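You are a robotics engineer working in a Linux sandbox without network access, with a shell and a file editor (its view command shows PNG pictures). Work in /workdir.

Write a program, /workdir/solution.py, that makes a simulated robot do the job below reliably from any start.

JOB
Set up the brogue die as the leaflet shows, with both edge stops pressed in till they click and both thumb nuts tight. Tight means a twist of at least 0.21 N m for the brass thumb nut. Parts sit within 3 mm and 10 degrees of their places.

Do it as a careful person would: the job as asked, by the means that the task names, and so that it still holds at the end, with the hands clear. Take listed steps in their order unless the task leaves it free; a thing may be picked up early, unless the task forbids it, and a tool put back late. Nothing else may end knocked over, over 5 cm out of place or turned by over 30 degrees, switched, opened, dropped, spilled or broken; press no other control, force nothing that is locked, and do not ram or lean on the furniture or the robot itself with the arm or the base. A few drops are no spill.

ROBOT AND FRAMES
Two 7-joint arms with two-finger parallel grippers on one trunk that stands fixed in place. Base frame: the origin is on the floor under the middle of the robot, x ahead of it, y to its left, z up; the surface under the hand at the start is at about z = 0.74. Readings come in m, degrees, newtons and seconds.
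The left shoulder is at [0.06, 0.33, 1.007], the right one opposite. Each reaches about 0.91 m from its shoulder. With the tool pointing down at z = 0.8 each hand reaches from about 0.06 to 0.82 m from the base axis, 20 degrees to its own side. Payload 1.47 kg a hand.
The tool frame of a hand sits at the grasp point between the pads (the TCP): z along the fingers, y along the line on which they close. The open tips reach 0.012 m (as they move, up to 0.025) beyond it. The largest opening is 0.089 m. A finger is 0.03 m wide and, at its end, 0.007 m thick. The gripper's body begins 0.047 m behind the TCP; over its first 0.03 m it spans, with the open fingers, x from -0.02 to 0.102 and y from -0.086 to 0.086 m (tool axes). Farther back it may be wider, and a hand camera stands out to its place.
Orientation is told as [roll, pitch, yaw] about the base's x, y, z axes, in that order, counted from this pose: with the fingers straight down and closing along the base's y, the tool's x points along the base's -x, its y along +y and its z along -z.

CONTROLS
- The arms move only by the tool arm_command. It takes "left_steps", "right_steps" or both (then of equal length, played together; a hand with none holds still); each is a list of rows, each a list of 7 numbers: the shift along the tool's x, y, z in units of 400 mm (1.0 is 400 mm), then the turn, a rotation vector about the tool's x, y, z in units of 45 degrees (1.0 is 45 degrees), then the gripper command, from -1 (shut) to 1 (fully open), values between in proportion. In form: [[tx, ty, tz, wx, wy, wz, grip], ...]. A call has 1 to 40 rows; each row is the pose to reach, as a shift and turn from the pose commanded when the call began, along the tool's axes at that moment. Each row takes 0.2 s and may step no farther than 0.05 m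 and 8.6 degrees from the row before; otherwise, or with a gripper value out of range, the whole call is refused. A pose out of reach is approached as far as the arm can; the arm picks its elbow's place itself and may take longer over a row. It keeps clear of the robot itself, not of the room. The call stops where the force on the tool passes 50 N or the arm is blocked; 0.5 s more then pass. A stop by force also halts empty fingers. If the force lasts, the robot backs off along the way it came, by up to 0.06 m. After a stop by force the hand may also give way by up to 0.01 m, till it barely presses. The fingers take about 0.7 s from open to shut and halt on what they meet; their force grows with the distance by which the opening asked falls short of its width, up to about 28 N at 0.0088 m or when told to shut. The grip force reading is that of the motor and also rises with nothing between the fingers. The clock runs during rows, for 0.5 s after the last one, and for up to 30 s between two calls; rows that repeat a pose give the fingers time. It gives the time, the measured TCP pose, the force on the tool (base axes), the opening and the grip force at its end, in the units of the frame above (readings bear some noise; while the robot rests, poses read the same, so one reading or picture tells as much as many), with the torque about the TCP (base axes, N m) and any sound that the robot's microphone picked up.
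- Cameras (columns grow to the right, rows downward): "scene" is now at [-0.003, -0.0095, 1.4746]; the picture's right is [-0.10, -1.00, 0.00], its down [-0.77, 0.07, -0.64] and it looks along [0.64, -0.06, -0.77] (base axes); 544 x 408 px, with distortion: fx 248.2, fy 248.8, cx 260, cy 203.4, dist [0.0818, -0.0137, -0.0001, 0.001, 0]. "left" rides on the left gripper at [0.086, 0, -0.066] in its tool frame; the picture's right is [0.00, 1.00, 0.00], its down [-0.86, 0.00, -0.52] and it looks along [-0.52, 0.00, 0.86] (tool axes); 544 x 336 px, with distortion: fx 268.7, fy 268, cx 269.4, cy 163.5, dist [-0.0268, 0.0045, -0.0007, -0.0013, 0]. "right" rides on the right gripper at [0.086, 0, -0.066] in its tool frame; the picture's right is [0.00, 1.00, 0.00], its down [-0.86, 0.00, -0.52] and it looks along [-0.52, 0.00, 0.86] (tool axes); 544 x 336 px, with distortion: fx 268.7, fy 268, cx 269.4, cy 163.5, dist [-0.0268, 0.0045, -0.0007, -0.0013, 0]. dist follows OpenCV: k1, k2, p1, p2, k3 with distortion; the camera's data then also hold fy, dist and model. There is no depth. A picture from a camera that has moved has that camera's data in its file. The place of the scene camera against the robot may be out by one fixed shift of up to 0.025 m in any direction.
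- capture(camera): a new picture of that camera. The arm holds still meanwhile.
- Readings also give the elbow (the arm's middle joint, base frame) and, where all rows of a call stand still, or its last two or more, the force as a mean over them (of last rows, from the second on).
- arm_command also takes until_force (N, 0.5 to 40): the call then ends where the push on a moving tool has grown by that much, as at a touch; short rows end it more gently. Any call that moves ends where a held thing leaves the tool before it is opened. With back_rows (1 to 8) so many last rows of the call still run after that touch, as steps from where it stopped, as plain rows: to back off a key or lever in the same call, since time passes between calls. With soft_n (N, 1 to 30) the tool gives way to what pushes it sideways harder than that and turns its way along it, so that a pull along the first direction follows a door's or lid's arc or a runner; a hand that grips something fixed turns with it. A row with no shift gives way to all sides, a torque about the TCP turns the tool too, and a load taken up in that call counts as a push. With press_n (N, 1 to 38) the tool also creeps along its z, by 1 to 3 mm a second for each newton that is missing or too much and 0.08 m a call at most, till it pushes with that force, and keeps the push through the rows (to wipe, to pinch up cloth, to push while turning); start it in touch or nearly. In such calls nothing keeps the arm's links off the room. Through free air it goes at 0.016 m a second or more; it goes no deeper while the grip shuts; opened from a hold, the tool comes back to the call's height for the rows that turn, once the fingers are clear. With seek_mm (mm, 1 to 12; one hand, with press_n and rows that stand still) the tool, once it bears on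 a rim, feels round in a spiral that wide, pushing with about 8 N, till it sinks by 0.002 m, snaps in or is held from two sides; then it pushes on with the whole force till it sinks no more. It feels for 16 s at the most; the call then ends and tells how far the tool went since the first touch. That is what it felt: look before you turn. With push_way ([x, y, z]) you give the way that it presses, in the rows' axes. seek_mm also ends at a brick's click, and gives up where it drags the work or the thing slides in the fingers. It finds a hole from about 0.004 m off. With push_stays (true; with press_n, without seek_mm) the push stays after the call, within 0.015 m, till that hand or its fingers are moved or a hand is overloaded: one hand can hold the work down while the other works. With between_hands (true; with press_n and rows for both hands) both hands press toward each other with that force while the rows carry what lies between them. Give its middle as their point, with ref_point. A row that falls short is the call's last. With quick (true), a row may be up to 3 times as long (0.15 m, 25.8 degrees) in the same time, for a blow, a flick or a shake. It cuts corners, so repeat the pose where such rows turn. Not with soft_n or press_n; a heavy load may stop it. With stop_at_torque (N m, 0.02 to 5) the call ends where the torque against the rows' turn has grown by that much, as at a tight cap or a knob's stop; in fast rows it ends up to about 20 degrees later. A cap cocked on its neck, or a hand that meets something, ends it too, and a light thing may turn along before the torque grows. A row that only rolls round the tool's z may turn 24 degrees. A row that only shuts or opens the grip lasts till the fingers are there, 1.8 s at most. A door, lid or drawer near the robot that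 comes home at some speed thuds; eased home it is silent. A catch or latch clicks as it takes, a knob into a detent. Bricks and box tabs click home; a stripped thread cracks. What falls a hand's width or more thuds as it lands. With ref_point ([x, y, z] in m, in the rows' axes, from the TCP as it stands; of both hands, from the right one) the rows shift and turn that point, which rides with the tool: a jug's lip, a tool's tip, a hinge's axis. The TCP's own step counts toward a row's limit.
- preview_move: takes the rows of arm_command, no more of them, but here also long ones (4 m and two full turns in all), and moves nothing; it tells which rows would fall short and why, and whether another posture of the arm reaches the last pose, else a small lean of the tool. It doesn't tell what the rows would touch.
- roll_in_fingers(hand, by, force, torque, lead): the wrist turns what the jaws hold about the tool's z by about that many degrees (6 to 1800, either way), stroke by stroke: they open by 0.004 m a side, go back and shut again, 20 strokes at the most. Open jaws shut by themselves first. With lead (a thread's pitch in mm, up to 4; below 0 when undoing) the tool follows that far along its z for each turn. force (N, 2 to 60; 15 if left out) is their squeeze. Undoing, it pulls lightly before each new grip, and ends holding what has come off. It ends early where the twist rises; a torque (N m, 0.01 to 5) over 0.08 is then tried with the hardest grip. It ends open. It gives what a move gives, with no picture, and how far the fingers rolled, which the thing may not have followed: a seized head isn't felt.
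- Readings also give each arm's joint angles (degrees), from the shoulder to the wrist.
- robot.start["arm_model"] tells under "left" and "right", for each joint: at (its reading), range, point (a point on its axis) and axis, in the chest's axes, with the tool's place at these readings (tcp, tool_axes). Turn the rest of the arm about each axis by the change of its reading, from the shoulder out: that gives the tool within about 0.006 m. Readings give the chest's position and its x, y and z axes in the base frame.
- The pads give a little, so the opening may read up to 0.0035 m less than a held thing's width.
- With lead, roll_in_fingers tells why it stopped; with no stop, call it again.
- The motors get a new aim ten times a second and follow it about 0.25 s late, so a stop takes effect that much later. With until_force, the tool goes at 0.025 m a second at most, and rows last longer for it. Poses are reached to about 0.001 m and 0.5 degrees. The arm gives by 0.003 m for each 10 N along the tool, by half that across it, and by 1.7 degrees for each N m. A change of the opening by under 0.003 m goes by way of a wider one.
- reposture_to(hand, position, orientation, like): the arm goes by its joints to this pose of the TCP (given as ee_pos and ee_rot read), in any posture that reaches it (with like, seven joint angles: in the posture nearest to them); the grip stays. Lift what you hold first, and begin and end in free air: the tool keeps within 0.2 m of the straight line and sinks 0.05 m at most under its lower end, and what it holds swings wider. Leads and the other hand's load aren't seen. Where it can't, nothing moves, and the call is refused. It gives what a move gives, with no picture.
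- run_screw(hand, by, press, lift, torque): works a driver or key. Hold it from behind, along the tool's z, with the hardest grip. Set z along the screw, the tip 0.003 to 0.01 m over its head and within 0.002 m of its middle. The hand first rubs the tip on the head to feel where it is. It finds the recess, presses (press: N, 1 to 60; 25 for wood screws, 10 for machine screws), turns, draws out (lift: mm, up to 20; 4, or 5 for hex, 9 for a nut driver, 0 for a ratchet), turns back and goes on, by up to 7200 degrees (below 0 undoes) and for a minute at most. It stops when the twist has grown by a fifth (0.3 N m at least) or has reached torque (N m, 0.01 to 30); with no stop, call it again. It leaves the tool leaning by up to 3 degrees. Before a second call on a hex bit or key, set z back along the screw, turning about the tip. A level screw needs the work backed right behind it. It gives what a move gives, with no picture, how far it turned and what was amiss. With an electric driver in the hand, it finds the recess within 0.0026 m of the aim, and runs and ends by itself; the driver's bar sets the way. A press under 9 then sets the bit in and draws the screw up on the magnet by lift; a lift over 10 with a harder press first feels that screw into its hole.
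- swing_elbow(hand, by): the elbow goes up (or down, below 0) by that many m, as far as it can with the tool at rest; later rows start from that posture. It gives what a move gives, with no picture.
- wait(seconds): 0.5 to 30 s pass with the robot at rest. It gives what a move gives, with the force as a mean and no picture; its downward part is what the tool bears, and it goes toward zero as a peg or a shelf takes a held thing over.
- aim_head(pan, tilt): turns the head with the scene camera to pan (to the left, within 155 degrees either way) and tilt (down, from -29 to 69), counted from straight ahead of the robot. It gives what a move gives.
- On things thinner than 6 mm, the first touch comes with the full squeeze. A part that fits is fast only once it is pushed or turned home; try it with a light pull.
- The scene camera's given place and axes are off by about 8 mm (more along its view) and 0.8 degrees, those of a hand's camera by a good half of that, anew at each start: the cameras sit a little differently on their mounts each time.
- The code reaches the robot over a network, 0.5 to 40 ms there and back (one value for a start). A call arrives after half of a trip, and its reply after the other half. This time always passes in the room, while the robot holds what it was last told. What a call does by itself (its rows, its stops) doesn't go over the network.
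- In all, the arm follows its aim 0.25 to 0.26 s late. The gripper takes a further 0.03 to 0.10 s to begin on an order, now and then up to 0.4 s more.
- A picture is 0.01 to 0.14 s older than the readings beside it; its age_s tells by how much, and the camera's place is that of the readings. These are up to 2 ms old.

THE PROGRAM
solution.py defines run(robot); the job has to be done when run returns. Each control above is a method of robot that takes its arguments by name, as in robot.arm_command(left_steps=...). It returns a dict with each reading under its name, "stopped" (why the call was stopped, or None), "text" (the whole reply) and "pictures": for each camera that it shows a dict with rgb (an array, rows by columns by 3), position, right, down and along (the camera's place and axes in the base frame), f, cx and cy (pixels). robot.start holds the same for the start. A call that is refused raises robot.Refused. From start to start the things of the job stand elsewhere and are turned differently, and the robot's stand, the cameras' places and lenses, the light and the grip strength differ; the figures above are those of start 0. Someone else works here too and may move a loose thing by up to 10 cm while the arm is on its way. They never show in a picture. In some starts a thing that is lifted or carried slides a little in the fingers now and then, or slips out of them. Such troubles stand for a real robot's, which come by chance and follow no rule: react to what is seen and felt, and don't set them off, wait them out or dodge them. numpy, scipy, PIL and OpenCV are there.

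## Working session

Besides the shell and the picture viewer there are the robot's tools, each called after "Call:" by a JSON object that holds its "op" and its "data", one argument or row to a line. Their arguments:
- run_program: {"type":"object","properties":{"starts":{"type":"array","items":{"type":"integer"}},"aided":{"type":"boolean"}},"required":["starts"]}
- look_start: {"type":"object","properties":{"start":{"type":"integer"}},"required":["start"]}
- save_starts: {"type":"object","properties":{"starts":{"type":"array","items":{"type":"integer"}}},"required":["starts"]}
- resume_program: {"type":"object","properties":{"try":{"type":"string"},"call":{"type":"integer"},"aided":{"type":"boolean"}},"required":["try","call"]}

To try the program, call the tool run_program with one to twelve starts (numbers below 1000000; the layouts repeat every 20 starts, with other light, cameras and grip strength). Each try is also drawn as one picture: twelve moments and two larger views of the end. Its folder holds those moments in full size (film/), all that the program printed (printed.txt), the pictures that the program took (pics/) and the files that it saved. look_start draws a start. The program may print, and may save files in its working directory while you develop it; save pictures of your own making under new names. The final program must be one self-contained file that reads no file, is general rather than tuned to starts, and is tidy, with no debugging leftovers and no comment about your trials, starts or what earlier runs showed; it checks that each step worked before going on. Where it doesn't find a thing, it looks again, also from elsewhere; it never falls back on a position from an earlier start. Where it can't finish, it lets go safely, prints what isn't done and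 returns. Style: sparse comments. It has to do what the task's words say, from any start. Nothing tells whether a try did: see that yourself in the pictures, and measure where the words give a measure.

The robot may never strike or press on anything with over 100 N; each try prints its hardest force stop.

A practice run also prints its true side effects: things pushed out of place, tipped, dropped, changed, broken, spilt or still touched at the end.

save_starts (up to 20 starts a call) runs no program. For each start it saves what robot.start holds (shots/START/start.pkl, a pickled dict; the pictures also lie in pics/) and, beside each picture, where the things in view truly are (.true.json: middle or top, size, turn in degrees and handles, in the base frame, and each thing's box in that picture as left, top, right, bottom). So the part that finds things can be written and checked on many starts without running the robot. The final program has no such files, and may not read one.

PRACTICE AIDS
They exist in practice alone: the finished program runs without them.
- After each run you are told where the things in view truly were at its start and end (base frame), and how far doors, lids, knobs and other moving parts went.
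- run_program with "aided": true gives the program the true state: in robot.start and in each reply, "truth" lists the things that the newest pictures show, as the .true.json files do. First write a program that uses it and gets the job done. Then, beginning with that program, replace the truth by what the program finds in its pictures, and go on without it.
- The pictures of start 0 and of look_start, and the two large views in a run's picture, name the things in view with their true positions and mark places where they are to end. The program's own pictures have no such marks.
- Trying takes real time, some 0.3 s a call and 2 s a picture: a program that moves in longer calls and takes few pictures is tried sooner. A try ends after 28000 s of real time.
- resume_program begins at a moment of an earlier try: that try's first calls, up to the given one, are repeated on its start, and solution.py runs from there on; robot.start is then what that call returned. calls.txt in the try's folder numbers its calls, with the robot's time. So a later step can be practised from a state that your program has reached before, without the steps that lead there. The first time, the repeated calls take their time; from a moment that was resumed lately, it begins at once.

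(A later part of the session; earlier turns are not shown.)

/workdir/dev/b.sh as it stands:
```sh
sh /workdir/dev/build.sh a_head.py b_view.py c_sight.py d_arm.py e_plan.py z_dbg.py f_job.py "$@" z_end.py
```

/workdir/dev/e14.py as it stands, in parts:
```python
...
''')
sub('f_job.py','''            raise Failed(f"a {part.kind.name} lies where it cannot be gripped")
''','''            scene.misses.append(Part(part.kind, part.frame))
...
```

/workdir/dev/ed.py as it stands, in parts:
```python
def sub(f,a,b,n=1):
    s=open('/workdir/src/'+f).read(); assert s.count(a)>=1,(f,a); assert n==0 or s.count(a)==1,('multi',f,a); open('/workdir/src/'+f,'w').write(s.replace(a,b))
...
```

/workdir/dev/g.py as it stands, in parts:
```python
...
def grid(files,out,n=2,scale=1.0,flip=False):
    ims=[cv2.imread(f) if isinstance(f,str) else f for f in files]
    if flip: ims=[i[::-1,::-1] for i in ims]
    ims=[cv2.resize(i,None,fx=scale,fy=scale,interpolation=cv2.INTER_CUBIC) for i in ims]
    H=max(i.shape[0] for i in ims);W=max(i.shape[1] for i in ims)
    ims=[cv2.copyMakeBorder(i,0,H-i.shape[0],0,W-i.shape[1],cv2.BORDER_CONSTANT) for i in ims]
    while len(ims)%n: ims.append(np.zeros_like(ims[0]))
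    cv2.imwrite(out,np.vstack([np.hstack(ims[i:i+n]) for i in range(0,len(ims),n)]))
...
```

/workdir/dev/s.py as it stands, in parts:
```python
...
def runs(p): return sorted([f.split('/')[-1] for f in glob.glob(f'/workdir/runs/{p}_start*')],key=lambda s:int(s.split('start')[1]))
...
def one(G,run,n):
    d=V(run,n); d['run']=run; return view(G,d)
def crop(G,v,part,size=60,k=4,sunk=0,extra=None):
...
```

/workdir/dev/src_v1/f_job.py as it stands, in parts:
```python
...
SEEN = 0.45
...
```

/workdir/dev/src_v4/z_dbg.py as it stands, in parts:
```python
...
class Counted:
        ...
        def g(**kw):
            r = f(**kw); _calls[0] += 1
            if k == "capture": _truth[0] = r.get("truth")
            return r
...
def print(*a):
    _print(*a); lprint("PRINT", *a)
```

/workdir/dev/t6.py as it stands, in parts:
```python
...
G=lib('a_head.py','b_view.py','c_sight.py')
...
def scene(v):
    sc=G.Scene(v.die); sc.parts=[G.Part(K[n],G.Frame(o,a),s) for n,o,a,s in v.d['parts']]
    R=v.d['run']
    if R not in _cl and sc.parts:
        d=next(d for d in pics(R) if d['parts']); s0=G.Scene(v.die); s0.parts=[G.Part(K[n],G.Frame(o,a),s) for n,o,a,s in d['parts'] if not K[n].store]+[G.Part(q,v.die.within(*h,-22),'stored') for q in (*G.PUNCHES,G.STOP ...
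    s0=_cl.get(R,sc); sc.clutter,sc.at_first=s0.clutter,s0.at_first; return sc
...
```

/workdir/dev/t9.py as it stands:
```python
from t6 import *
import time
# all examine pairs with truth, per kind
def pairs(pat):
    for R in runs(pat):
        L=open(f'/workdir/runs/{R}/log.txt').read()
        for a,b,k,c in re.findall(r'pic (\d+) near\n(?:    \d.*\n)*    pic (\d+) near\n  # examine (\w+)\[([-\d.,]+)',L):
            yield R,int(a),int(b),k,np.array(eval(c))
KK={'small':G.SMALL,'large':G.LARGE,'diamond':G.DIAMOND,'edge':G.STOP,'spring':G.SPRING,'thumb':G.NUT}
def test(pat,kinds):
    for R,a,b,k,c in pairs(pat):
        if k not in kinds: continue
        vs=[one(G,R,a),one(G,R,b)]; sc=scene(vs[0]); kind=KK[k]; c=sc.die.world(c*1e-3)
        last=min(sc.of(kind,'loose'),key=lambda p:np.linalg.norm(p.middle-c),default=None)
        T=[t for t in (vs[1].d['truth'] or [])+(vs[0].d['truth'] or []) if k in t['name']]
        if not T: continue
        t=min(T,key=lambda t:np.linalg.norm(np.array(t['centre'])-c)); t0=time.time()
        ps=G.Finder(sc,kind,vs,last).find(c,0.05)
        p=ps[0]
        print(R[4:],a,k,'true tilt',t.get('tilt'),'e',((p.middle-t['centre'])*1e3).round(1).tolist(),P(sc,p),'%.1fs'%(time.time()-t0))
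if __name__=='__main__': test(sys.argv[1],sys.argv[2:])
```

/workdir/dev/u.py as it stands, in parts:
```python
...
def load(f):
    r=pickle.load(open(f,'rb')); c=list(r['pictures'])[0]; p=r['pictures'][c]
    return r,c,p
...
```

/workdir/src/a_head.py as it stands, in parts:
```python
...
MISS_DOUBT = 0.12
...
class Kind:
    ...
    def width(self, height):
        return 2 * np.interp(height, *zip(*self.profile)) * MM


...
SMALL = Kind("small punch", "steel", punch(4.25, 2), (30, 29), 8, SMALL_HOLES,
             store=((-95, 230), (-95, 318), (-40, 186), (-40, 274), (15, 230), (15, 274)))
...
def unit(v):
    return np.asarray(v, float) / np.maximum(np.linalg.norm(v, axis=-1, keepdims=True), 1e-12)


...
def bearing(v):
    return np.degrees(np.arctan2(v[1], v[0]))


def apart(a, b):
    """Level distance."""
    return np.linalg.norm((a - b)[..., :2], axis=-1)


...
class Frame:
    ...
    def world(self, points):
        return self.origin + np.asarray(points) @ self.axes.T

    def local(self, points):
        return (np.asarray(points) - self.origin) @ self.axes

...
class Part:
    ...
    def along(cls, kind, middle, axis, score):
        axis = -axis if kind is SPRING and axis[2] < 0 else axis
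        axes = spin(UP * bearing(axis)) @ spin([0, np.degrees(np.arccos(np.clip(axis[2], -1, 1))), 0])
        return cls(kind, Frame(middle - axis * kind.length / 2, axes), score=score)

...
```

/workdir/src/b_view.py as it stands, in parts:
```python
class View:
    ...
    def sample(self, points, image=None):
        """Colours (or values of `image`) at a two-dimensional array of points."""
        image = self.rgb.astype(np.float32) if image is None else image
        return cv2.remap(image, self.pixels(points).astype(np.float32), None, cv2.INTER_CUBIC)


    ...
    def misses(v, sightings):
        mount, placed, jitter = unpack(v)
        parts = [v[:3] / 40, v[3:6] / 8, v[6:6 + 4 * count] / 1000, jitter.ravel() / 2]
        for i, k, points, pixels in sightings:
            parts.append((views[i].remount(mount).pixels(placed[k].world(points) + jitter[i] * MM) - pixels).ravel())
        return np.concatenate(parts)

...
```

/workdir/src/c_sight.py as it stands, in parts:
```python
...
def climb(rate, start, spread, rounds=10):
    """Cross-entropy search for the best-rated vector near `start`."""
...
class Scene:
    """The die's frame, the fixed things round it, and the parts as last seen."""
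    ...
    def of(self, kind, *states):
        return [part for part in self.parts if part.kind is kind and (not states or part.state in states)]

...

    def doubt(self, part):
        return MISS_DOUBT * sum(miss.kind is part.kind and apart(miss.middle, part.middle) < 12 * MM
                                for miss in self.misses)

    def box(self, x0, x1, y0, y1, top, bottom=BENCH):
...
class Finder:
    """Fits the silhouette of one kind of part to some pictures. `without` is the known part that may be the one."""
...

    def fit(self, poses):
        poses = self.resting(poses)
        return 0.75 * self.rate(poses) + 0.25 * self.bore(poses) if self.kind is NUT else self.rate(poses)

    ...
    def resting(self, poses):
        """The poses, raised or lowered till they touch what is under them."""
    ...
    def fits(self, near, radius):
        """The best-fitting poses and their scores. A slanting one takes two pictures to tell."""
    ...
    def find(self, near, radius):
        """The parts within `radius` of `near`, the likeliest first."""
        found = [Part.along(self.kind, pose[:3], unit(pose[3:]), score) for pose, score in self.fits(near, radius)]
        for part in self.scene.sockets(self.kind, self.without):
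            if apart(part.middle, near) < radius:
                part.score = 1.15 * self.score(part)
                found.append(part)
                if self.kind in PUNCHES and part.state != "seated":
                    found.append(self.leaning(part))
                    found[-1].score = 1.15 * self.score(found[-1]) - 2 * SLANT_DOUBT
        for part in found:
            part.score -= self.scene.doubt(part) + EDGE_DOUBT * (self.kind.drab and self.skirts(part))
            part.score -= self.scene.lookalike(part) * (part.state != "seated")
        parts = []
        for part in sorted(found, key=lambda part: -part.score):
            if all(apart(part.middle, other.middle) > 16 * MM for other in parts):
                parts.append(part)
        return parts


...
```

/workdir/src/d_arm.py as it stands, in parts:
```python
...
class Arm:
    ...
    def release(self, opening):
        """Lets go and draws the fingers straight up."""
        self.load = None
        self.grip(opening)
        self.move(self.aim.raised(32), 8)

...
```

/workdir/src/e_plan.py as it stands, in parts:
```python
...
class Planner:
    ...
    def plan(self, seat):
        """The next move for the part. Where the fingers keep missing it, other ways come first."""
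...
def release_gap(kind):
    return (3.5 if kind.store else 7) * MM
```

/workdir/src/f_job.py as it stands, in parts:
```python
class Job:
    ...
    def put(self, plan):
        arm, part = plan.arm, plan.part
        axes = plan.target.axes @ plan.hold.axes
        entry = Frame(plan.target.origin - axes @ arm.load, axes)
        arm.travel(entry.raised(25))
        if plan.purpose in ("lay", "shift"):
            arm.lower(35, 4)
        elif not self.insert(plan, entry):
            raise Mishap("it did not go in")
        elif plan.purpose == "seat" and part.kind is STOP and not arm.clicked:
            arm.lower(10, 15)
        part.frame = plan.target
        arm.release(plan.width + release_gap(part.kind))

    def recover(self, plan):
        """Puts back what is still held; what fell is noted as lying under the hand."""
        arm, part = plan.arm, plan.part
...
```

```bash
cd /workdir/dev; head -20 t6.py; cat > t32.py <<'E'
from t9 import *
# head/tail margins of lying punches
def cases(kinds,pats):
    for pat in pats:
      for R in runs(pat):
        try: L=open(f'/workdir/runs/{R}/log.txt').read()
        except Exception: continue
        for a,b,k,c,tilt,d,s in re.findall(r'pic (\d+) near\n(?:    \d.*\n)*    pic (\d+) near\n  # examine (\w+)\[([-\d.,]+) tilt(\d+) dir(-?\d+) s([-\d.]+)',L):
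            if k in kinds and 45<int(tilt)<135 and float(s)>.35: yield R,int(a),int(b),k,np.array(eval(c))
if __name__=='__main__':
    out=[]
    for R,a,b,k,c in cases(sys.argv[1:],['011','012','015','016','017','018','019','020','021','022','023']):
        try: vs=[one(G,R,a),one(G,R,b)]; sc=scene(vs[0])
        except Exception as e: continue
        kind=KK[k]; c=sc.die.world(c*1e-3)
        last=min(sc.of(kind,'loose'),key=lambda p:np.linalg.norm(p.middle-c),default=None)
        f=G.Finder(sc,kind,vs,last); fits=sorted(f.fits(c,0.04),key=lambda q:-q[1])
        if not fits: continue
        p,s=fits[0]; o=[q for q in fits if q[0][3:]@p[3:]<-.7 and np.linalg.norm(q[0][:3]-p[:3])<.012]
        print(R,a,k,(sc.die.local(p[:3])*1e3).round(),'dir %.0f'%G.bearing(p[3:]),'s %.2f'%s,'flip %.2f'%(o[0][1] if o else -9),flush=True)
        out.append((R,a,b,k,p,s,o[0] if o else None))
    pickle.dump(out,open('ht_%s.pkl'%sys.argv[1],'wb'))
E
(python t32.py small > ht_s.txt &) ; python t32.py large diamond edge > ht_l.txt; sleep 20; cat ht_s.txt ht_l.txt
```

```text
from s import *
G=lib('a_head.py','b_view.py','c_sight.py')
K={k.name:k for k in G.LEAFLET_ORDER}
_cl={}
def scene(v):
    sc=G.Scene(v.die); sc.parts=[G.Part(K[n],G.Frame(o,a),s) for n,o,a,s in v.d['parts']]
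    R=v.d['run']
    if R not in _cl and sc.parts:
        d=next(d for d in pics(R) if d['parts']); s0=G.Scene(v.die); s0.parts=[G.Part(K[n],G.Frame(o,a),s) for n,o,a,s in d['parts'] if not K[n].store]+[G.Part(q,v.die.within(*h,-22),'stored') for q in (*G.PUNCHES,G.STOP) for h in q.store]; s0.note_clutter(views(G,R,'scan')[:8]); _cl.clear(); _cl[R]=s0
    s0=_cl.get(R,sc); sc.clutter,sc.at_first=s0.clutter,s0.at_first; return sc
def P(sc,p): return '[%s t%.0f d%.0f s%.2f]'%((sc.die.local(p.middle)*1e3).round(1).tolist(),p.tilt,G.bearing(p.frame.axes[:,2]),p.score)
if __name__=='__main__':
  for ns in ((24,25),(27,28),(30,31),(33,34)):
    vs=[one(G,'014_start10',n) for n in ns]; sc=scene(vs[0]); last=sc.of(G.SMALL,'loose')[0]
    F=G.Finder(sc,G.SMALL,vs,last)
    print(ns,*[P(sc,p) for p in F.find(last.middle,0.13)[:3]],'rack %.2f'%F.score(G.Part(G.SMALL,sc.die.within(-95,318,-22))),'empty %.2f'%F.score(G.Part(G.SMALL,sc.die.within(-95,230,-22))))
018_start43 36 small [-213.  266.  -32.] dir 93 s 0.52 flip 0.47
018_start43 38 small [-212.  240.  -32.] dir 75 s 0.58 flip 0.50
018_start43 40 small [-210.  240.  -32.] dir 75 s 0.58 flip 0.48
019_start42 27 small [-31.  96.   4.] dir -176 s 0.73 flip 0.53
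019_start45 40 small [109.   9. -18.] dir -95 s 0.11 flip 0.07
019_start45 47 small [110. -36. -18.] dir -99 s 0.11 flip 0.11
019_start45 49 small [112.  22. -18.] dir 78 s 0.13 flip 0.09
019_start45 54 small [-0. 95.  4.] dir -84 s 0.28 flip 0.28
019_start45 62 small [-14.  24.   4.] dir -149 s 0.73 flip 0.63
019_start45 70 small [-13. 102.   4.] dir 92 s 0.67 flip 0.58
019_start45 83 small [ 2. 35.  4.] dir 159 s 0.57 flip 0.55
019_start45 91 small [111. -19. -18.] dir 72 s 0.13 flip 0.11
019_start47 28 small [-60. 135. -18.] dir 179 s 0.86 flip 0.76
019_start47 30 small [-60. 135. -18.] dir 178 s 0.88 flip 0.74
019_start50 26 small [-85. 111.  -6.] dir -103 s 0.68 flip 0.60
020_start22 28 small [-75. 150. -18.] dir 175 s 0.92 flip 0.74
020_start22 30 small [-75. 150. -18.] dir 175 s 0.94 flip 0.73
020_start22 37 small [-75. 150. -18.] dir 175 s 0.93 flip 0.73
020_start22 39 small [-249.   83.  -23.] dir -26 s 0.51 flip 0.48
020_start25 23 small [-56.  79.  -8.] dir -0 s 0.78 flip 0.70
020_start26 24 small [  5. 146. -18.] dir -0 s 0.80 flip 0.64
020_start26 26 small [  9. 145. -18.] dir 0 s 0.85 flip 0.68
020_start26 28 small [ 12. 144. -18.] dir -1 s 0.84 flip 0.71
020_start26 30 small [ 17. 143. -18.] dir -1 s 0.86 flip 0.75
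020_start26 32 small [ 24. 141. -18.] dir -3 s 0.73 flip 0.72
020_start26 39 small [ 24. 141. -18.] dir -2 s 0.72 flip 0.72
022_start73 275 small [-89.  24.  -3.] dir 89 s 0.54 flip 0.53
022_start73 301 small [-90.  82.  -3.] dir 87 s 0.46 flip 0.45
023_start80 27 small [ 25. 210. -10.] dir -64 s 0.85 flip 0.68
023_start80 29 small [-211.   84.  -32.] dir -92 s 0.57 flip 0.52
023_start80 34 small [ 37. 272. -10.] dir -5 s 0.86 flip 0.63
023_start80 36 small [-212.   80.  -32.] dir -90 s 0.58 flip 0.52
023_start81 27 small [-60. 177. -10.] dir -155 s 0.91 flip 0.74
023_start81 29 small [-211.   78.  -32.] dir -93 s 0.56 flip 0.54
023_start81 38 small [ -7. 274. -10.] dir 179 s 0.93 flip 0.72
023_start83 28 small [-18. 274. -10.] dir -1 s 0.93 flip 0.73
023_start83 30 small [-208.  162.  -32.] dir -90 s 0.53 flip 0.49
023_start83 32 small [-260.  164.  -32.] dir -88 s 0.54 flip 0.49
023_start83 34 small [-260.  164.  -32.] dir -88 s 0.51 flip 0.47
023_start86 23 small [-116.  232.  -10.] dir 175 s 0.90 flip 0.65
016_start24 35 edge [  76. -295.   -7.] dir -5 s 0.81 flip 0.71
016_start24 37 edge [-207. -162.  -30.] dir -70 s 0.82 flip 0.63
016_start24 39 edge [-249.  -87.  -30.] dir -70 s 0.81 flip 0.66
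016_start24 41 edge [-249.  -87.  -30.] dir -69 s 0.82 flip 0.63
019_start42 33 large [-63. 260.  -8.] dir 23 s 0.87 flip 0.68
019_start42 35 large [-63. 260.  -8.] dir 23 s 0.86 flip 0.68
019_start42 37 large [-210.  159.  -30.] dir 70 s 1.00 flip 0.70
019_start42 46 diamond [-55. 236.  -9.] dir 147 s 0.72 flip 0.52
019_start42 51 edge [   3. -221.  -10.] dir -171 s 0.81 flip 0.64
019_start42 53 edge [   2. -221.  -10.] dir -171 s 0.80 flip 0.64
019_start47 37 large [-11.  92.   6.] dir -171 s 0.97 flip 0.68
019_start47 43 diamond [ 38. -69.   5.] dir -28 s 0.85 flip 0.65
019_start47 45 diamond [ 37. -69.   5.] dir -28 s 0.86 flip 0.68
019_start47 51 edge [ 119. -208.  -16.] dir -146 s 0.82 flip 0.63
019_start47 53 edge [ 119. -208.  -16.] dir -145 s 0.82 flip 0.61
019_start50 51 large [119. 149. -16.] dir 115 s 0.91 flip 0.68
019_start50 53 large [119. 149. -16.] dir 115 s 0.93 flip 0.68
019_start50 60 diamond [-28. 231.  -9.] dir -50 s 0.71 flip 0.51
019_start50 62 diamond [  6. 314.  -9.] dir -0 s 0.71 flip 0.52
019_start50 64 diamond [  5. 314.  -9.] dir 1 s 0.63 flip 0.45
019_start50 70 edge [   3. -168.  -16.] dir 172 s 0.83 flip 0.65
019_start50 72 edge [   2. -168.  -16.] dir 172 s 0.81 flip 0.62
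019_start56 31 large [-19.  -8.   6.] dir -163 s 0.99 flip 0.72
019_start56 33 large [-199.   82.  -30.] dir -179 s 1.00 flip 0.71
019_start56 51 large [ 15. 341.  -8.] dir 77 s 0.97 flip 0.68
019_start59 33 large [-7. 20.  6.] dir 2 s 0.97 flip 0.78
019_start59 35 large [-186.  -80.  -23.] dir 2 s 0.87 flip 0.72
019_start59 46 diamond [ 27. 140. -17.] dir -0 s 0.64 flip 0.53
020_start22 47 large [ -4. 147. -16.] dir -1 s 0.84 flip 0.68
020_start22 49 large [ 69. 149. -16.] dir 0 s 0.98 flip 0.72
020_start22 51 large [-251.   -1.  -22.] dir -71 s 0.95 flip 0.75
020_start22 53 large [-257.    6.  -22.] dir -68 s 0.96 flip 0.69
020_start22 55 large [-267.  -26.  -22.] dir -102 s 1.00 flip 0.73
020_start22 57 large [-269.  -27.  -22.] dir -107 s 0.98 flip 0.72
020_start22 59 large [-266.  -28.  -22.] dir -103 s 0.98 flip 0.72
020_start22 67 large [-266.  -27.  -22.] dir -103 s 0.98 flip 0.72
020_start22 75 diamond [-69. 149. -17.] dir 180 s 0.72 flip 0.58
020_start22 77 diamond [-59. 153. -17.] dir -178 s 0.78 flip 0.65
020_start22 79 diamond [-89. 154. -17.] dir 178 s 0.83 flip 0.63
020_start22 81 diamond [-251.   79.  -22.] dir -161 s 0.57 flip 0.39
020_start22 83 diamond [-250.   78.  -22.] dir -160 s 0.54 flip 0.38
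020_start22 98 edge [ 83.   5. -16.] dir 24 s 0.82 flip 0.68
020_start22 100 edge [ 83.   5. -16.] dir 25 s 0.84 flip 0.66
020_start22 102 edge [ 83.   4. -16.] dir 24 s 0.84 flip 0.68
020_start22 104 edge [-241.  -12.  -21.] dir -71 s 0.88 flip 0.67
020_start25 35 large [-60.  70. -16.] dir 158 s 0.95 flip 0.71
020_start25 37 large [-60.  70. -16.] dir 158 s 0.94 flip 0.72
020_start25 44 diamond [ -1. 149. -17.] dir -1 s 0.61 flip 0.39
020_start25 46 diamond [ 51. 149. -17.] dir 0 s 0.71 flip 0.51
020_start25 48 diamond [-216.   66.  -31.] dir 70 s 0.53 flip 0.45
020_start25 53 edge [109. -33. -16.] dir 169 s 0.86 flip 0.67
020_start25 55 edge [109. -33. -16.] dir 169 s 0.83 flip 0.68
020_start25 57 edge [-210.  -81.  -30.] dir 110 s 0.86 flip 0.67
022_start72 34 diamond [-42. 338.  -9.] dir 97 s 0.74 flip 0.54
022_start76 38 large [ 23. 205.  -8.] dir 73 s 0.91 flip 0.70
022_start77 30 large [-44. 211.  -8.] dir -100 s 0.90 flip 0.71
022_start77 32 large [-44. 210.  -8.] dir -101 s 0.94 flip 0.71
022_start77 34 large [-211.   80.  -30.] dir -90 s 1.02 flip 0.71
022_start77 36 large [-179.  159.  -30.] dir -91 s 0.97 flip 0.69
022_start77 38 large [-179.  159.  -30.] dir -91 s 1.02 flip 0.71
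022_start77 40 large [-202.   80.  -30.] dir -91 s 1.04 flip 0.72
023_start80 43 large [  7. 168.  -8.] dir -110 s 0.91 flip 0.70
023_start80 45 large [-209.   80.  -30.] dir -90 s 1.01 flip 0.71
023_start81 43 large [-84. 256.  -8.] dir -67 s 0.95 flip 0.69
023_start81 45 large [-209.   80.  -30.] dir -90 s 1.00 flip 0.71
023_start81 47 large [-210.   80.  -30.] dir -93 s 1.00 flip 0.70
023_start86 47 edge [  36. -252.   -4.] dir -108 s 0.77 flip 0.64
023_start86 51 edge [  39. -302.   -4.] dir -116 s 0.81 flip 0.67
023_start89 38 diamond [-21. 318.  -5.] dir -1 s 0.71 flip 0.49
023_start89 40 diamond [-209.   80.  -31.] dir -90 s 0.57 flip 0.43
023_start93 45 edge [ -35. -322.  -16.] dir 134 s 0.80 flip 0.62
023_start93 47 edge [ -35. -323.  -16.] dir 135 s 0.77 flip 0.61
```

```bash
cd /workdir/dev; cat > t33.py <<'E'
from t32 import *
out=pickle.load(open('ht_small.pkl','rb'))
sel=[o for o in out if (o[0],o[1]) in (('023_start81',29),('018_start43',36),('023_start80',29),('023_start83',30),('022_start73',275),('020_start26',32),('019_start45',83),('019_start45',70))]
ims=[]
for R,a,b,k,p,s,o in sel:
    for n in (a,b):
        v=one(G,R,n); part=G.Part.along(G.SMALL,p[:3],G.unit(p[3:]),s)
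        c=crop(G,v,part,size=64,k=4); cv2.putText(c[0],f'{R} {n}',(2,12),0,.45,(0,255,255)); ims+=c
grid(ims,'v.png',4)
E
python t33.py; python -c "
import cv2; im=cv2.imread('/workdir/dev/v.png'); print(im.shape); cv2.imwrite('/workdir/dev/v1.png',im[:1024]); cv2.imwrite('/workdir/dev/v2.png',im[1024:])"
```

```text
(2048, 1024, 3)
```

View /workdir/dev/v1.png

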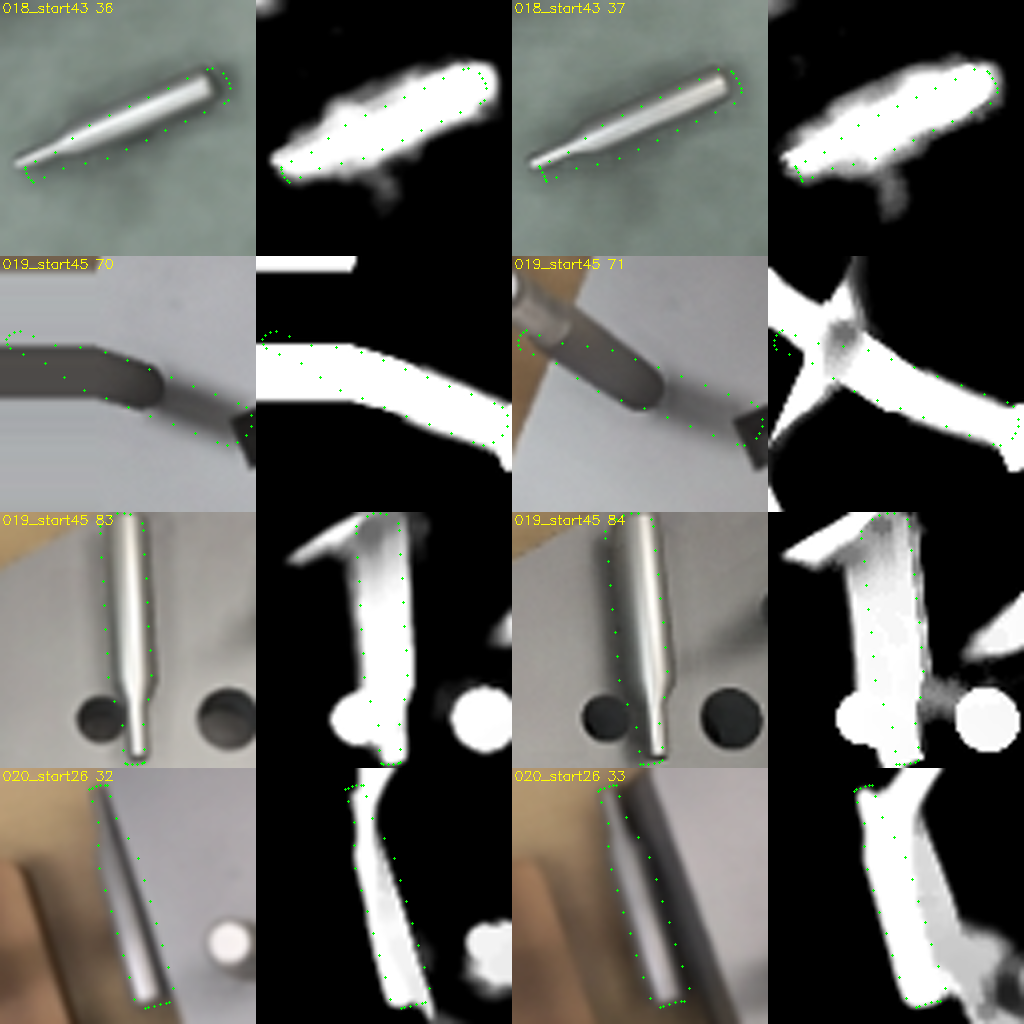

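View /workdir/dev/v2.png

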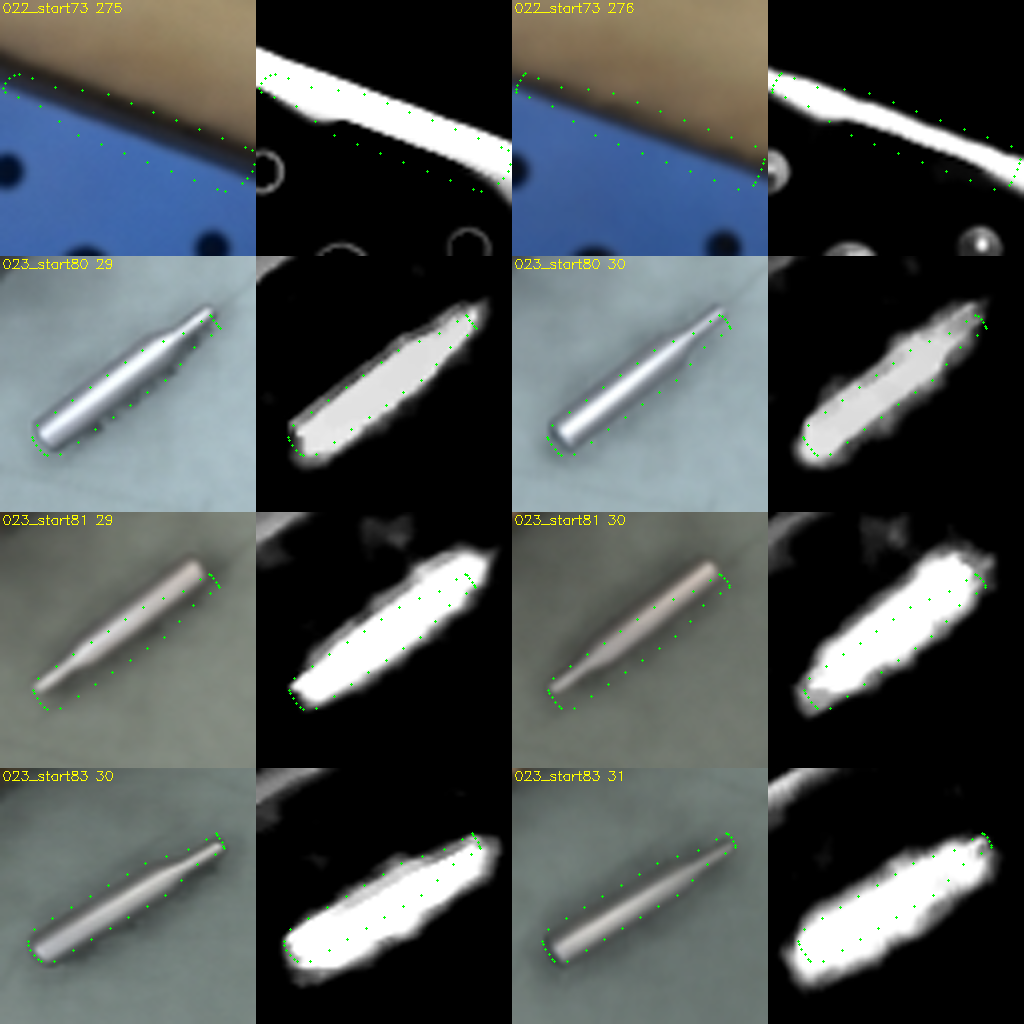

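```bash
cd /workdir/dev; cat > t34.py <<'E'
from t32 import *
MM=1e-3; unit=G.unit
def streak(f,poses,wk=0.8,half=4.5):
    kind=f.kind
    along,across=(g.ravel()*MM for g in np.meshgrid(np.arange(-3,52.1,1.5),np.linspace(-half,half,11)))
    inside=(along>0)&(along<kind.length)
    model=np.maximum(0,1-(across/(wk*kind.width(along/MM)/2))**2)*inside
    axes,total=unit(poses[:,None,3:]),0
    for view,image in zip(f.views,f.maps):
        side=unit(np.cross(axes,poses[:,None,:3]-view.position))
        seen=np.exp(view.sample(poses[:,None,:3]+axes*(along[:,None]-kind.length/2)+side*across[:,None],image)[...,2])
        total+=unit(seen-seen.mean(1,keepdims=True))@unit(model-model.mean())
    return total/len(f.views)
if __name__=='__main__':
  out=pickle.load(open('ht_small.pkl','rb')); ims=[]
  for R,a,b,k,p,s,o in out:
    vs=[one(G,R,a),one(G,R,b)]; sc=G.Scene(vs[0].die); sc.parts=[G.Part(K[n],G.Frame(o_,a_),s_) for n,o_,a_,s_ in vs[0].d['parts']]
    last=min(sc.of(G.SMALL,'loose'),key=lambda q:np.linalg.norm(q.middle-p[:3]),default=None)
    f=G.Finder(sc,G.SMALL,vs,last)
    T=[t for t in (vs[1].d['truth'] or [])+(vs[0].d['truth'] or []) if k in t['name']]
    t=min(T,key=lambda t:np.linalg.norm(np.array(t['centre'])-p[:3]),default=None)
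    res=[G.climb(lambda q:streak(f,f.resting(q)),p*[1,1,1,w,w,w],[2*MM,2*MM,0,.06,.06,0],8) for w in (1,-1)]
    q,c=max(res,key=lambda r:r[1]); q=f.resting(q[None])[0]
    e=lambda x:'%.1f'%(np.linalg.norm((x[:3]-t['centre'])[:2])*1e3) if t else '-'
    print(R,a,(sc.die.local(p[:3])*1e3).round(),'s %.2f'%s,'ncc same %.2f flip %.2f'%(res[0][1],res[1][1]),'err',e(p),'->',e(q),'tilt %.0f'%np.degrees(np.arccos(unit(p[3:])[2])),t and t.get('tilt'),flush=True)
E
python t34.py
```

```text
018_start43 36 [-213.  266.  -32.] s 0.52 ncc same 0.94 flip 0.81 err 3.2 -> 0.2 tilt 90 90
018_start43 38 [-212.  240.  -32.] s 0.58 ncc same 0.94 flip 0.81 err 0.6 -> 0.6 tilt 90 90
018_start43 40 [-210.  240.  -32.] s 0.58 ncc same 0.94 flip 0.79 err 1.1 -> 0.7 tilt 90 90
019_start42 27 [-31.  96.   4.] s 0.73 ncc same 0.58 flip 0.52 err 1.6 -> 5.5 tilt 90 90
019_start45 40 [109.   9. -18.] s 0.11 ncc same 0.35 flip 0.30 err 96.4 -> 90.8 tilt 90 0
019_start45 47 [110. -36. -18.] s 0.11 ncc same 0.40 flip 0.26 err 96.8 -> 92.7 tilt 90 0
019_start45 49 [112.  22. -18.] s 0.13 ncc same 0.30 flip 0.37 err 100.8 -> 97.6 tilt 90 0
019_start45 54 [-0. 95.  4.] s 0.28 ncc same 0.27 flip 0.37 err 53.0 -> 47.8 tilt 90 0
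019_start45 62 [-14.  24.   4.] s 0.73 ncc same 0.69 flip 0.56 err 0.9 -> 0.5 tilt 90 90
019_start45 70 [-13. 102.   4.] s 0.67 ncc same 0.38 flip -0.14 err 87.6 -> 87.9 tilt 90 0
019_start45 83 [ 2. 35.  4.] s 0.57 ncc same 0.75 flip 0.67 err 1.5 -> 0.8 tilt 90 90
019_start45 91 [111. -19. -18.] s 0.13 ncc same 0.38 flip 0.39 err 110.7 -> 109.6 tilt 90 0
019_start47 28 [-60. 135. -18.] s 0.86 ncc same 0.82 flip 0.66 err 1.0 -> 1.1 tilt 90 90
019_start47 30 [-60. 135. -18.] s 0.88 ncc same 0.86 flip 0.71 err 1.0 -> 0.6 tilt 90 90
019_start50 26 [-85. 111.  -6.] s 0.68 ncc same 0.76 flip 0.67 err 3.7 -> 4.5 tilt 58 90
020_start22 28 [-75. 150. -18.] s 0.92 ncc same 0.83 flip 0.70 err 0.8 -> 0.1 tilt 90 90
020_start22 30 [-75. 150. -18.] s 0.94 ncc same 0.84 flip 0.73 err 0.6 -> 0.2 tilt 90 90
020_start22 37 [-75. 150. -18.] s 0.93 ncc same 0.84 flip 0.73 err 0.6 -> 0.3 tilt 90 90
020_start22 39 [-249.   83.  -23.] s 0.51 ncc same 0.91 flip 0.78 err 0.3 -> 0.4 tilt 90 90
020_start25 23 [-56.  79.  -8.] s 0.78 ncc same 0.82 flip 0.77 err 0.8 -> 1.4 tilt 63 64
020_start26 24 [  5. 146. -18.] s 0.80 ncc same 0.75 flip 0.67 err 0.7 -> 1.3 tilt 90 90
020_start26 26 [  9. 145. -18.] s 0.85 ncc same 0.76 flip 0.70 err 0.9 -> 1.5 tilt 90 90
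020_start26 28 [ 12. 144. -18.] s 0.84 ncc same 0.77 flip 0.73 err 0.5 -> 1.0 tilt 90 90
020_start26 30 [ 17. 143. -18.] s 0.86 ncc same 0.69 flip 0.69 err 1.3 -> 1.5 tilt 90 90
020_start26 32 [ 24. 141. -18.] s 0.73 ncc same 0.58 flip 0.61 err 0.7 -> 9.1 tilt 90 90
020_start26 39 [ 24. 141. -18.] s 0.72 ncc same 0.59 flip 0.61 err 0.6 -> 9.4 tilt 90 90
022_start73 275 [-89.  24.  -3.] s 0.54 ncc same 0.40 flip 0.47 err - -> - tilt 90 None
022_start73 301 [-90.  82.  -3.] s 0.46 ncc same 0.46 flip 0.53 err - -> - tilt 90 None
023_start80 27 [ 25. 210. -10.] s 0.85 ncc same 0.76 flip 0.67 err 0.6 -> 0.4 tilt 90 90
023_start80 29 [-211.   84.  -32.] s 0.57 ncc same 0.86 flip 0.75 err 1.8 -> 0.5 tilt 90 90
023_start80 34 [ 37. 272. -10.] s 0.86 ncc same 0.57 flip 0.52 err 0.2 -> 0.5 tilt 90 90
023_start80 36 [-212.   80.  -32.] s 0.58 ncc same 0.84 flip 0.73 err 2.1 -> 0.2 tilt 90 90
023_start81 27 [-60. 177. -10.] s 0.91 ncc same 0.88 flip 0.68 err 0.9 -> 0.3 tilt 90 90
023_start81 29 [-211.   78.  -32.] s 0.56 ncc same 0.81 flip 0.93 err 3.8 -> 1.3 tilt 90 90
023_start81 38 [ -7. 274. -10.] s 0.93 ncc same 0.80 flip 0.68 err 0.5 -> 0.1 tilt 90 90
023_start83 28 [-18. 274. -10.] s 0.93 ncc same 0.75 flip 0.56 err 0.8 -> 0.6 tilt 90 90
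023_start83 30 [-208.  162.  -32.] s 0.53 ncc same 0.91 flip 0.79 err 0.8 -> 0.2 tilt 90 90
023_start83 32 [-260.  164.  -32.] s 0.54 ncc same 0.92 flip 0.79 err 2.3 -> 1.1 tilt 90 90
023_start83 34 [-260.  164.  -32.] s 0.51 ncc same 0.91 flip 0.80 err 2.2 -> 0.8 tilt 90 90
023_start86 23 [-116.  232.  -10.] s 0.90 ncc same 0.70 flip 0.63 err 0.8 -> 1.1 tilt 90 90
```

```bash
cd /workdir/dev; cp -r ../src src_v5; cat ed.py; python - <<'E'
from ed import *
sub('c_sight.py','''    def doubt(self, part):
        return MISS_DOUBT * sum(miss.kind is part.kind and apart(miss.middle, part.middle) < 12 * MM
                                for miss in self.misses)
''','''    def misses_at(self, part):
        return [miss for miss in self.misses if miss.kind is part.kind and apart(miss.middle, part.middle) < 12 * MM]

    def doubt(self, part):
        return MISS_DOUBT * len(self.misses_at(part))
''')
sub('f_job.py','''        part.frame = plan.target
        arm.release(plan.width + release_gap(part.kind))
''','''        part.frame = plan.target
        for miss in self.scene.misses_at(part):
            self.scene.misses.remove(miss)
        arm.release(plan.width + release_gap(part.kind))
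''')
sub('c_sight.py','''    def fit(self, poses):
''','''    def streak(self, poses):
        """Correlation of the pictures with the bright streak along a lying steel punch, which narrows at its tip."""
        along, across = (grid.ravel() * MM for grid in np.meshgrid(np.arange(-3, 53, 1.5), np.linspace(-4.5, 4.5, 11)))
        model = np.maximum(0, 1 - (2.5 * across / SMALL.width(along / MM)) ** 2) * (along > 0) * (along < SMALL.length)
        poses = self.resting(poses)[:, None]
        middles, axes, total = poses[..., :3], poses[..., 3:], 0
        for view, image in zip(self.views, self.maps):
            side = unit(np.cross(axes, middles - view.position))
            points = middles + axes * (along[:, None] - SMALL.length / 2) + side * across[:, None]
            light = np.exp(view.sample(points, image)[..., 2])
            total += unit(light - light.mean(1, keepdims=True)) @ unit(model - model.mean())
        return total / len(self.views)

    def by_streak(self, part):
        """The small punch placed by its streak where that is clear: on grey, its outline is lost in its shadow."""
        if part.kind is not SMALL or abs(part.tilt - 90) > 5 or part.score < SEEN / 2:
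            return part
        pose, match = max((climb(self.streak, part.pose[0] * [1, 1, 1, way, way, way], [2 * MM, 2 * MM, 0, 0.06, 0.06, 0])
                           for way in (1, -1)), key=lambda fit: fit[1])
        pose = self.resting(pose[None])[0]
        return Part.along(SMALL, pose[:3], pose[3:], part.score) if match > 0.8 else part

    def fit(self, poses):
''')
sub('c_sight.py','''                parts.append(part)
        return parts
''','''                parts.append(self.by_streak(part))
        return parts
''')
E
cat > t35.py <<'E'
from t32 import *
out=pickle.load(open('ht_small.pkl','rb'))
for R,a,b,k,p,s,o in out:
    if s<.5 or R in('020_start26',) and a>28: continue
    vs=[one(G,R,a),one(G,R,b)]; sc=scene(vs[0])
    last=min(sc.of(G.SMALL,'loose'),key=lambda q:np.linalg.norm(q.middle-p[:3]),default=None)
    t0=time.time(); q=G.Finder(sc,G.SMALL,vs,last).find(p[:3],.13)
    T=[t for t in (vs[1].d['truth'] or [])+(vs[0].d['truth'] or []) if k in t['name']]
    t=min(T,key=lambda t:np.linalg.norm(np.array(t['centre'])-q[0].middle),default=None)
    print(R,a,*[P(sc,x) for x in q[:2]],'old dir %.0f'%G.bearing(p[3:]),t and 'err %.1f'%(np.linalg.norm(q[0].middle-t['centre'])*1e3),'%.1fs'%(time.time()-t0),flush=True)
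E
timeout 560 python t35.py
```

```text
def sub(f,a,b,n=1):
    s=open('/workdir/src/'+f).read(); assert s.count(a)>=1,(f,a); assert n==0 or s.count(a)==1,('multi',f,a); open('/workdir/src/'+f,'w').write(s.replace(a,b))
def cut(f,a,b,new):
    """replace from the start of a up to the start of b"""
    s=open('/workdir/src/'+f).read(); i=s.index(a); j=s.index(b,i+1) if b else len(s); open('/workdir/src/'+f,'w').write(s[:i]+new+s[j:])
018_start43 36 [[-211.2, 267.8, -31.8] t90 d91 s0.51] [[-212.0, 251.0, -31.8] t90 d-84 s0.34] old dir 93 err 0.8 5.7s
018_start43 38 [[-212.4, 240.4, -31.8] t90 d75 s0.58] [[-219.0, 217.7, -11.5] t0 d0 s0.23] old dir 75 err 0.7 5.5s
018_start43 40 [[-210.9, 240.7, -31.8] t90 d75 s0.58] [[-214.2, 224.9, -31.8] t90 d-106 s0.42] old dir 75 err 0.8 6.0s
019_start42 27 [[-31.3, 95.9, 4.2] t90 d-176 s0.73] [[-11.9, 98.3, 4.2] t90 d8 s0.45] old dir -176 err 1.6 5.9s
019_start45 62 [[-13.8, 24.1, 4.2] t90 d-149 s0.73] [[-21.5, -11.6, 24.5] t0 d0 s0.56] old dir -149 err 0.9 7.9s
019_start45 70 [[-22.0, -11.8, 24.6] t10 d147 s0.68] [[-13.4, 102.3, 4.2] t90 d92 s0.67] old dir 92 err 14.5 7.3s
019_start45 83 [[-30.3, 114.6, 24.5] t0 d0 s0.69] [[2.5, 35.3, 4.2] t90 d159 s0.52] old dir 159 err 52.7 8.6s
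019_start47 28 [[-60.7, 135.4, -17.8] t90 d179 s0.86] [[-42.0, 136.8, -17.8] t90 d-174 s0.52] old dir 179 err 1.4 7.9s
019_start47 30 [[-59.9, 135.4, -17.8] t90 d179 s0.88] [[-80.9, 133.5, -17.8] t90 d-175 s0.33] old dir 178 err 1.0 8.0s
019_start50 26 [[-85.3, 111.4, -6.1] t58 d-103 s0.66] [[-82.0, 127.5, -17.8] t90 d-111 s0.42] old dir -103 err 12.3 6.0s
020_start22 28 [[-74.2, 149.3, -17.8] t90 d175 s0.87] [[-89.9, 152.5, -17.8] t90 d170 s0.46] old dir 175 err 0.7 7.7s
020_start22 30 [[-74.0, 149.2, -17.8] t90 d175 s0.88] [[-93.4, 153.5, -14.0] t90 d-10 s0.30] old dir 175 err 0.7 6.7s
020_start22 37 [[-73.8, 149.2, -17.8] t90 d175 s0.87] [[-90.8, 152.9, -17.8] t90 d169 s0.45] old dir 175 err 0.8 5.9s
020_start22 39 [[-248.8, 83.2, -23.5] t90 d-25 s0.50] [[-270.2, 93.4, -23.5] t90 d155 s0.30] old dir -26 err 0.5 6.4s
020_start25 23 [[-55.6, 78.9, -7.7] t63 d-0 s0.78] [[-72.2, 78.5, 0.7] t90 d3 s0.31] old dir -0 err 0.8 5.7s
020_start26 24 [[4.7, 146.0, -17.8] t90 d-0 s0.80] [[-14.2, 147.3, -17.8] t90 d-3 s0.36] old dir -0 err 1.2 5.9s
020_start26 26 [[8.5, 145.0, -17.8] t90 d0 s0.85] [[27.2, 142.0, -17.8] t90 d-11 s0.46] old dir 0 err 0.9 5.5s
020_start26 28 [[11.8, 144.5, -17.8] t90 d-1 s0.84] [[-7.7, 144.6, -17.8] t90 d-180 s0.45] old dir -1 err 0.5 5.7s
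022_start73 275 [[-89.1, 48.8, -3.0] t90 d-89 s0.29] [[-89.3, 24.4, -3.0] t90 d-89 s0.27] old dir 89 None 5.7s
023_start80 27 [[25.0, 210.5, -9.8] t90 d-64 s0.85] [[15.0, 230.0, 2.5] t0 d0 s0.70] old dir -64 err 1.1 3.6s
023_start80 29 [[-209.4, 82.8, -31.8] t90 d-90 s0.57] [[-151.0, 42.3, -7.8] t104 d-91 s0.08] old dir -92 err 1.0 5.2s
023_start80 34 [[37.0, 272.3, -9.8] t90 d-5 s0.86] [[19.8, 273.8, -9.8] t90 d-5 s0.49] old dir -5 err 0.9 6.5s
023_start80 36 [[-210.1, 81.1, -31.8] t90 d-90 s0.58] [[-151.2, -1.8, -7.2] t102 d-91 s0.09] old dir -90 err 0.3 5.8s
023_start81 27 [[-59.0, 177.1, -9.8] t90 d-155 s0.89] [[-44.3, 183.8, -9.8] t90 d25 s0.55] old dir -155 err 1.0 5.9s
023_start81 29 [[-207.5, 77.8, -31.8] t90 d90 s0.55] [[-152.5, 35.0, -2.8] t90 d-95 s0.12] old dir -93 err 1.3 6.2s
023_start81 38 [[-6.8, 274.1, -9.8] t90 d179 s0.90] [[9.4, 273.9, -9.8] t90 d-1 s0.57] old dir 179 err 1.1 7.2s
023_start83 28 [[-18.2, 274.1, -9.8] t90 d-1 s0.90] [[-35.4, 274.4, -9.8] t90 d179 s0.56] old dir -1 err 1.1 6.6s
023_start83 30 [[-209.0, 161.9, -31.8] t90 d-90 s0.49] [[-213.5, 178.1, -11.5] t0 d0 s0.26] old dir -90 err 0.4 5.7s
023_start83 32 [[-262.5, 163.7, -31.8] t90 d-90 s0.54] [[-260.9, 181.3, -31.8] t90 d95 s0.30] old dir -88 err 1.3 7.1s
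023_start83 34 [[-261.7, 163.6, -31.8] t90 d-91 s0.50] [[-260.8, 182.5, -31.8] t90 d92 s0.29] old dir -88 err 1.1 6.7s
023_start86 23 [[-115.9, 232.4, -9.8] t90 d175 s0.90] [[-95.0, 230.0, 2.5] t0 d0 s0.42] old dir 175 err 1.4 5.7s
```

```bash
cd /workdir/dev; python final.py; sh b.sh x_lift.py; cat ../src/x_lift.py
```

```text
line 705 122
unused arg crowding _
1731 lines


_put = Job.put
_state = {"n": 0}
def _careless_put(self, plan):
    kind, arm = plan.part.kind, plan.arm
    rng = _state.setdefault("rng", np.random.default_rng(int(self.scene.die.origin[0] * 1e7)))
    key = kind.name, len(self.scene.of(kind, "seated"))
    if plan.purpose != "seat" or key in _state or _state.setdefault(key, rng.random()) > (0.6 if kind is SMALL else 0.35):
        return _put(self, plan)
    shift = np.r_[rng.normal(size=2) * rng.choice([0.3, 1.0, 2.5]), rng.uniform(15, 55)]
    arm.move(arm.aim.raised(10), 20)
    arm.move(arm.aim.moved(shift - 10 * UP), 20)
    dbg("LET GO", kind.name, np.round(self.scene.die.local(arm.pose.world(arm.load)) / MM))
    load, arm.load = arm.load, None
    arm.grip(plan.width + 10 * MM)
    arm.move(arm.aim.raised(40))
    arm.grip(0)
    arm.load = load
    raise Mishap("let go for practice")
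Job.put = _careless_put
LEAFLET_ORDER = (*PUNCHES, STOP)
Job.tighten_nuts = lambda self: None
```

```bash
cd /workdir/dev; python - <<'E'
from ed import *
sub('c_sight.py','''        pose, match = max((climb(self.streak, part.pose[0] * [1, 1, 1, way, way, way], [2 * MM, 2 * MM, 0, 0.06, 0.06, 0])
                           for way in (1, -1)), key=lambda fit: fit[1])
''','''        starts = part.pose[0], part.pose[0] * [1, 1, 1, -1, -1, -1]
        pose, match = max((climb(self.streak, start, [2 * MM, 2 * MM, 0, 0.06, 0.06, 0]) for start in starts),
                          key=lambda fit: fit[1])
''')
E
python final.py; sh b.sh x_lift.py; python -c "import ast;ast.parse(open('/workdir/solution.py').read())"
```

```text
unused arg crowding _
1732 lines
```

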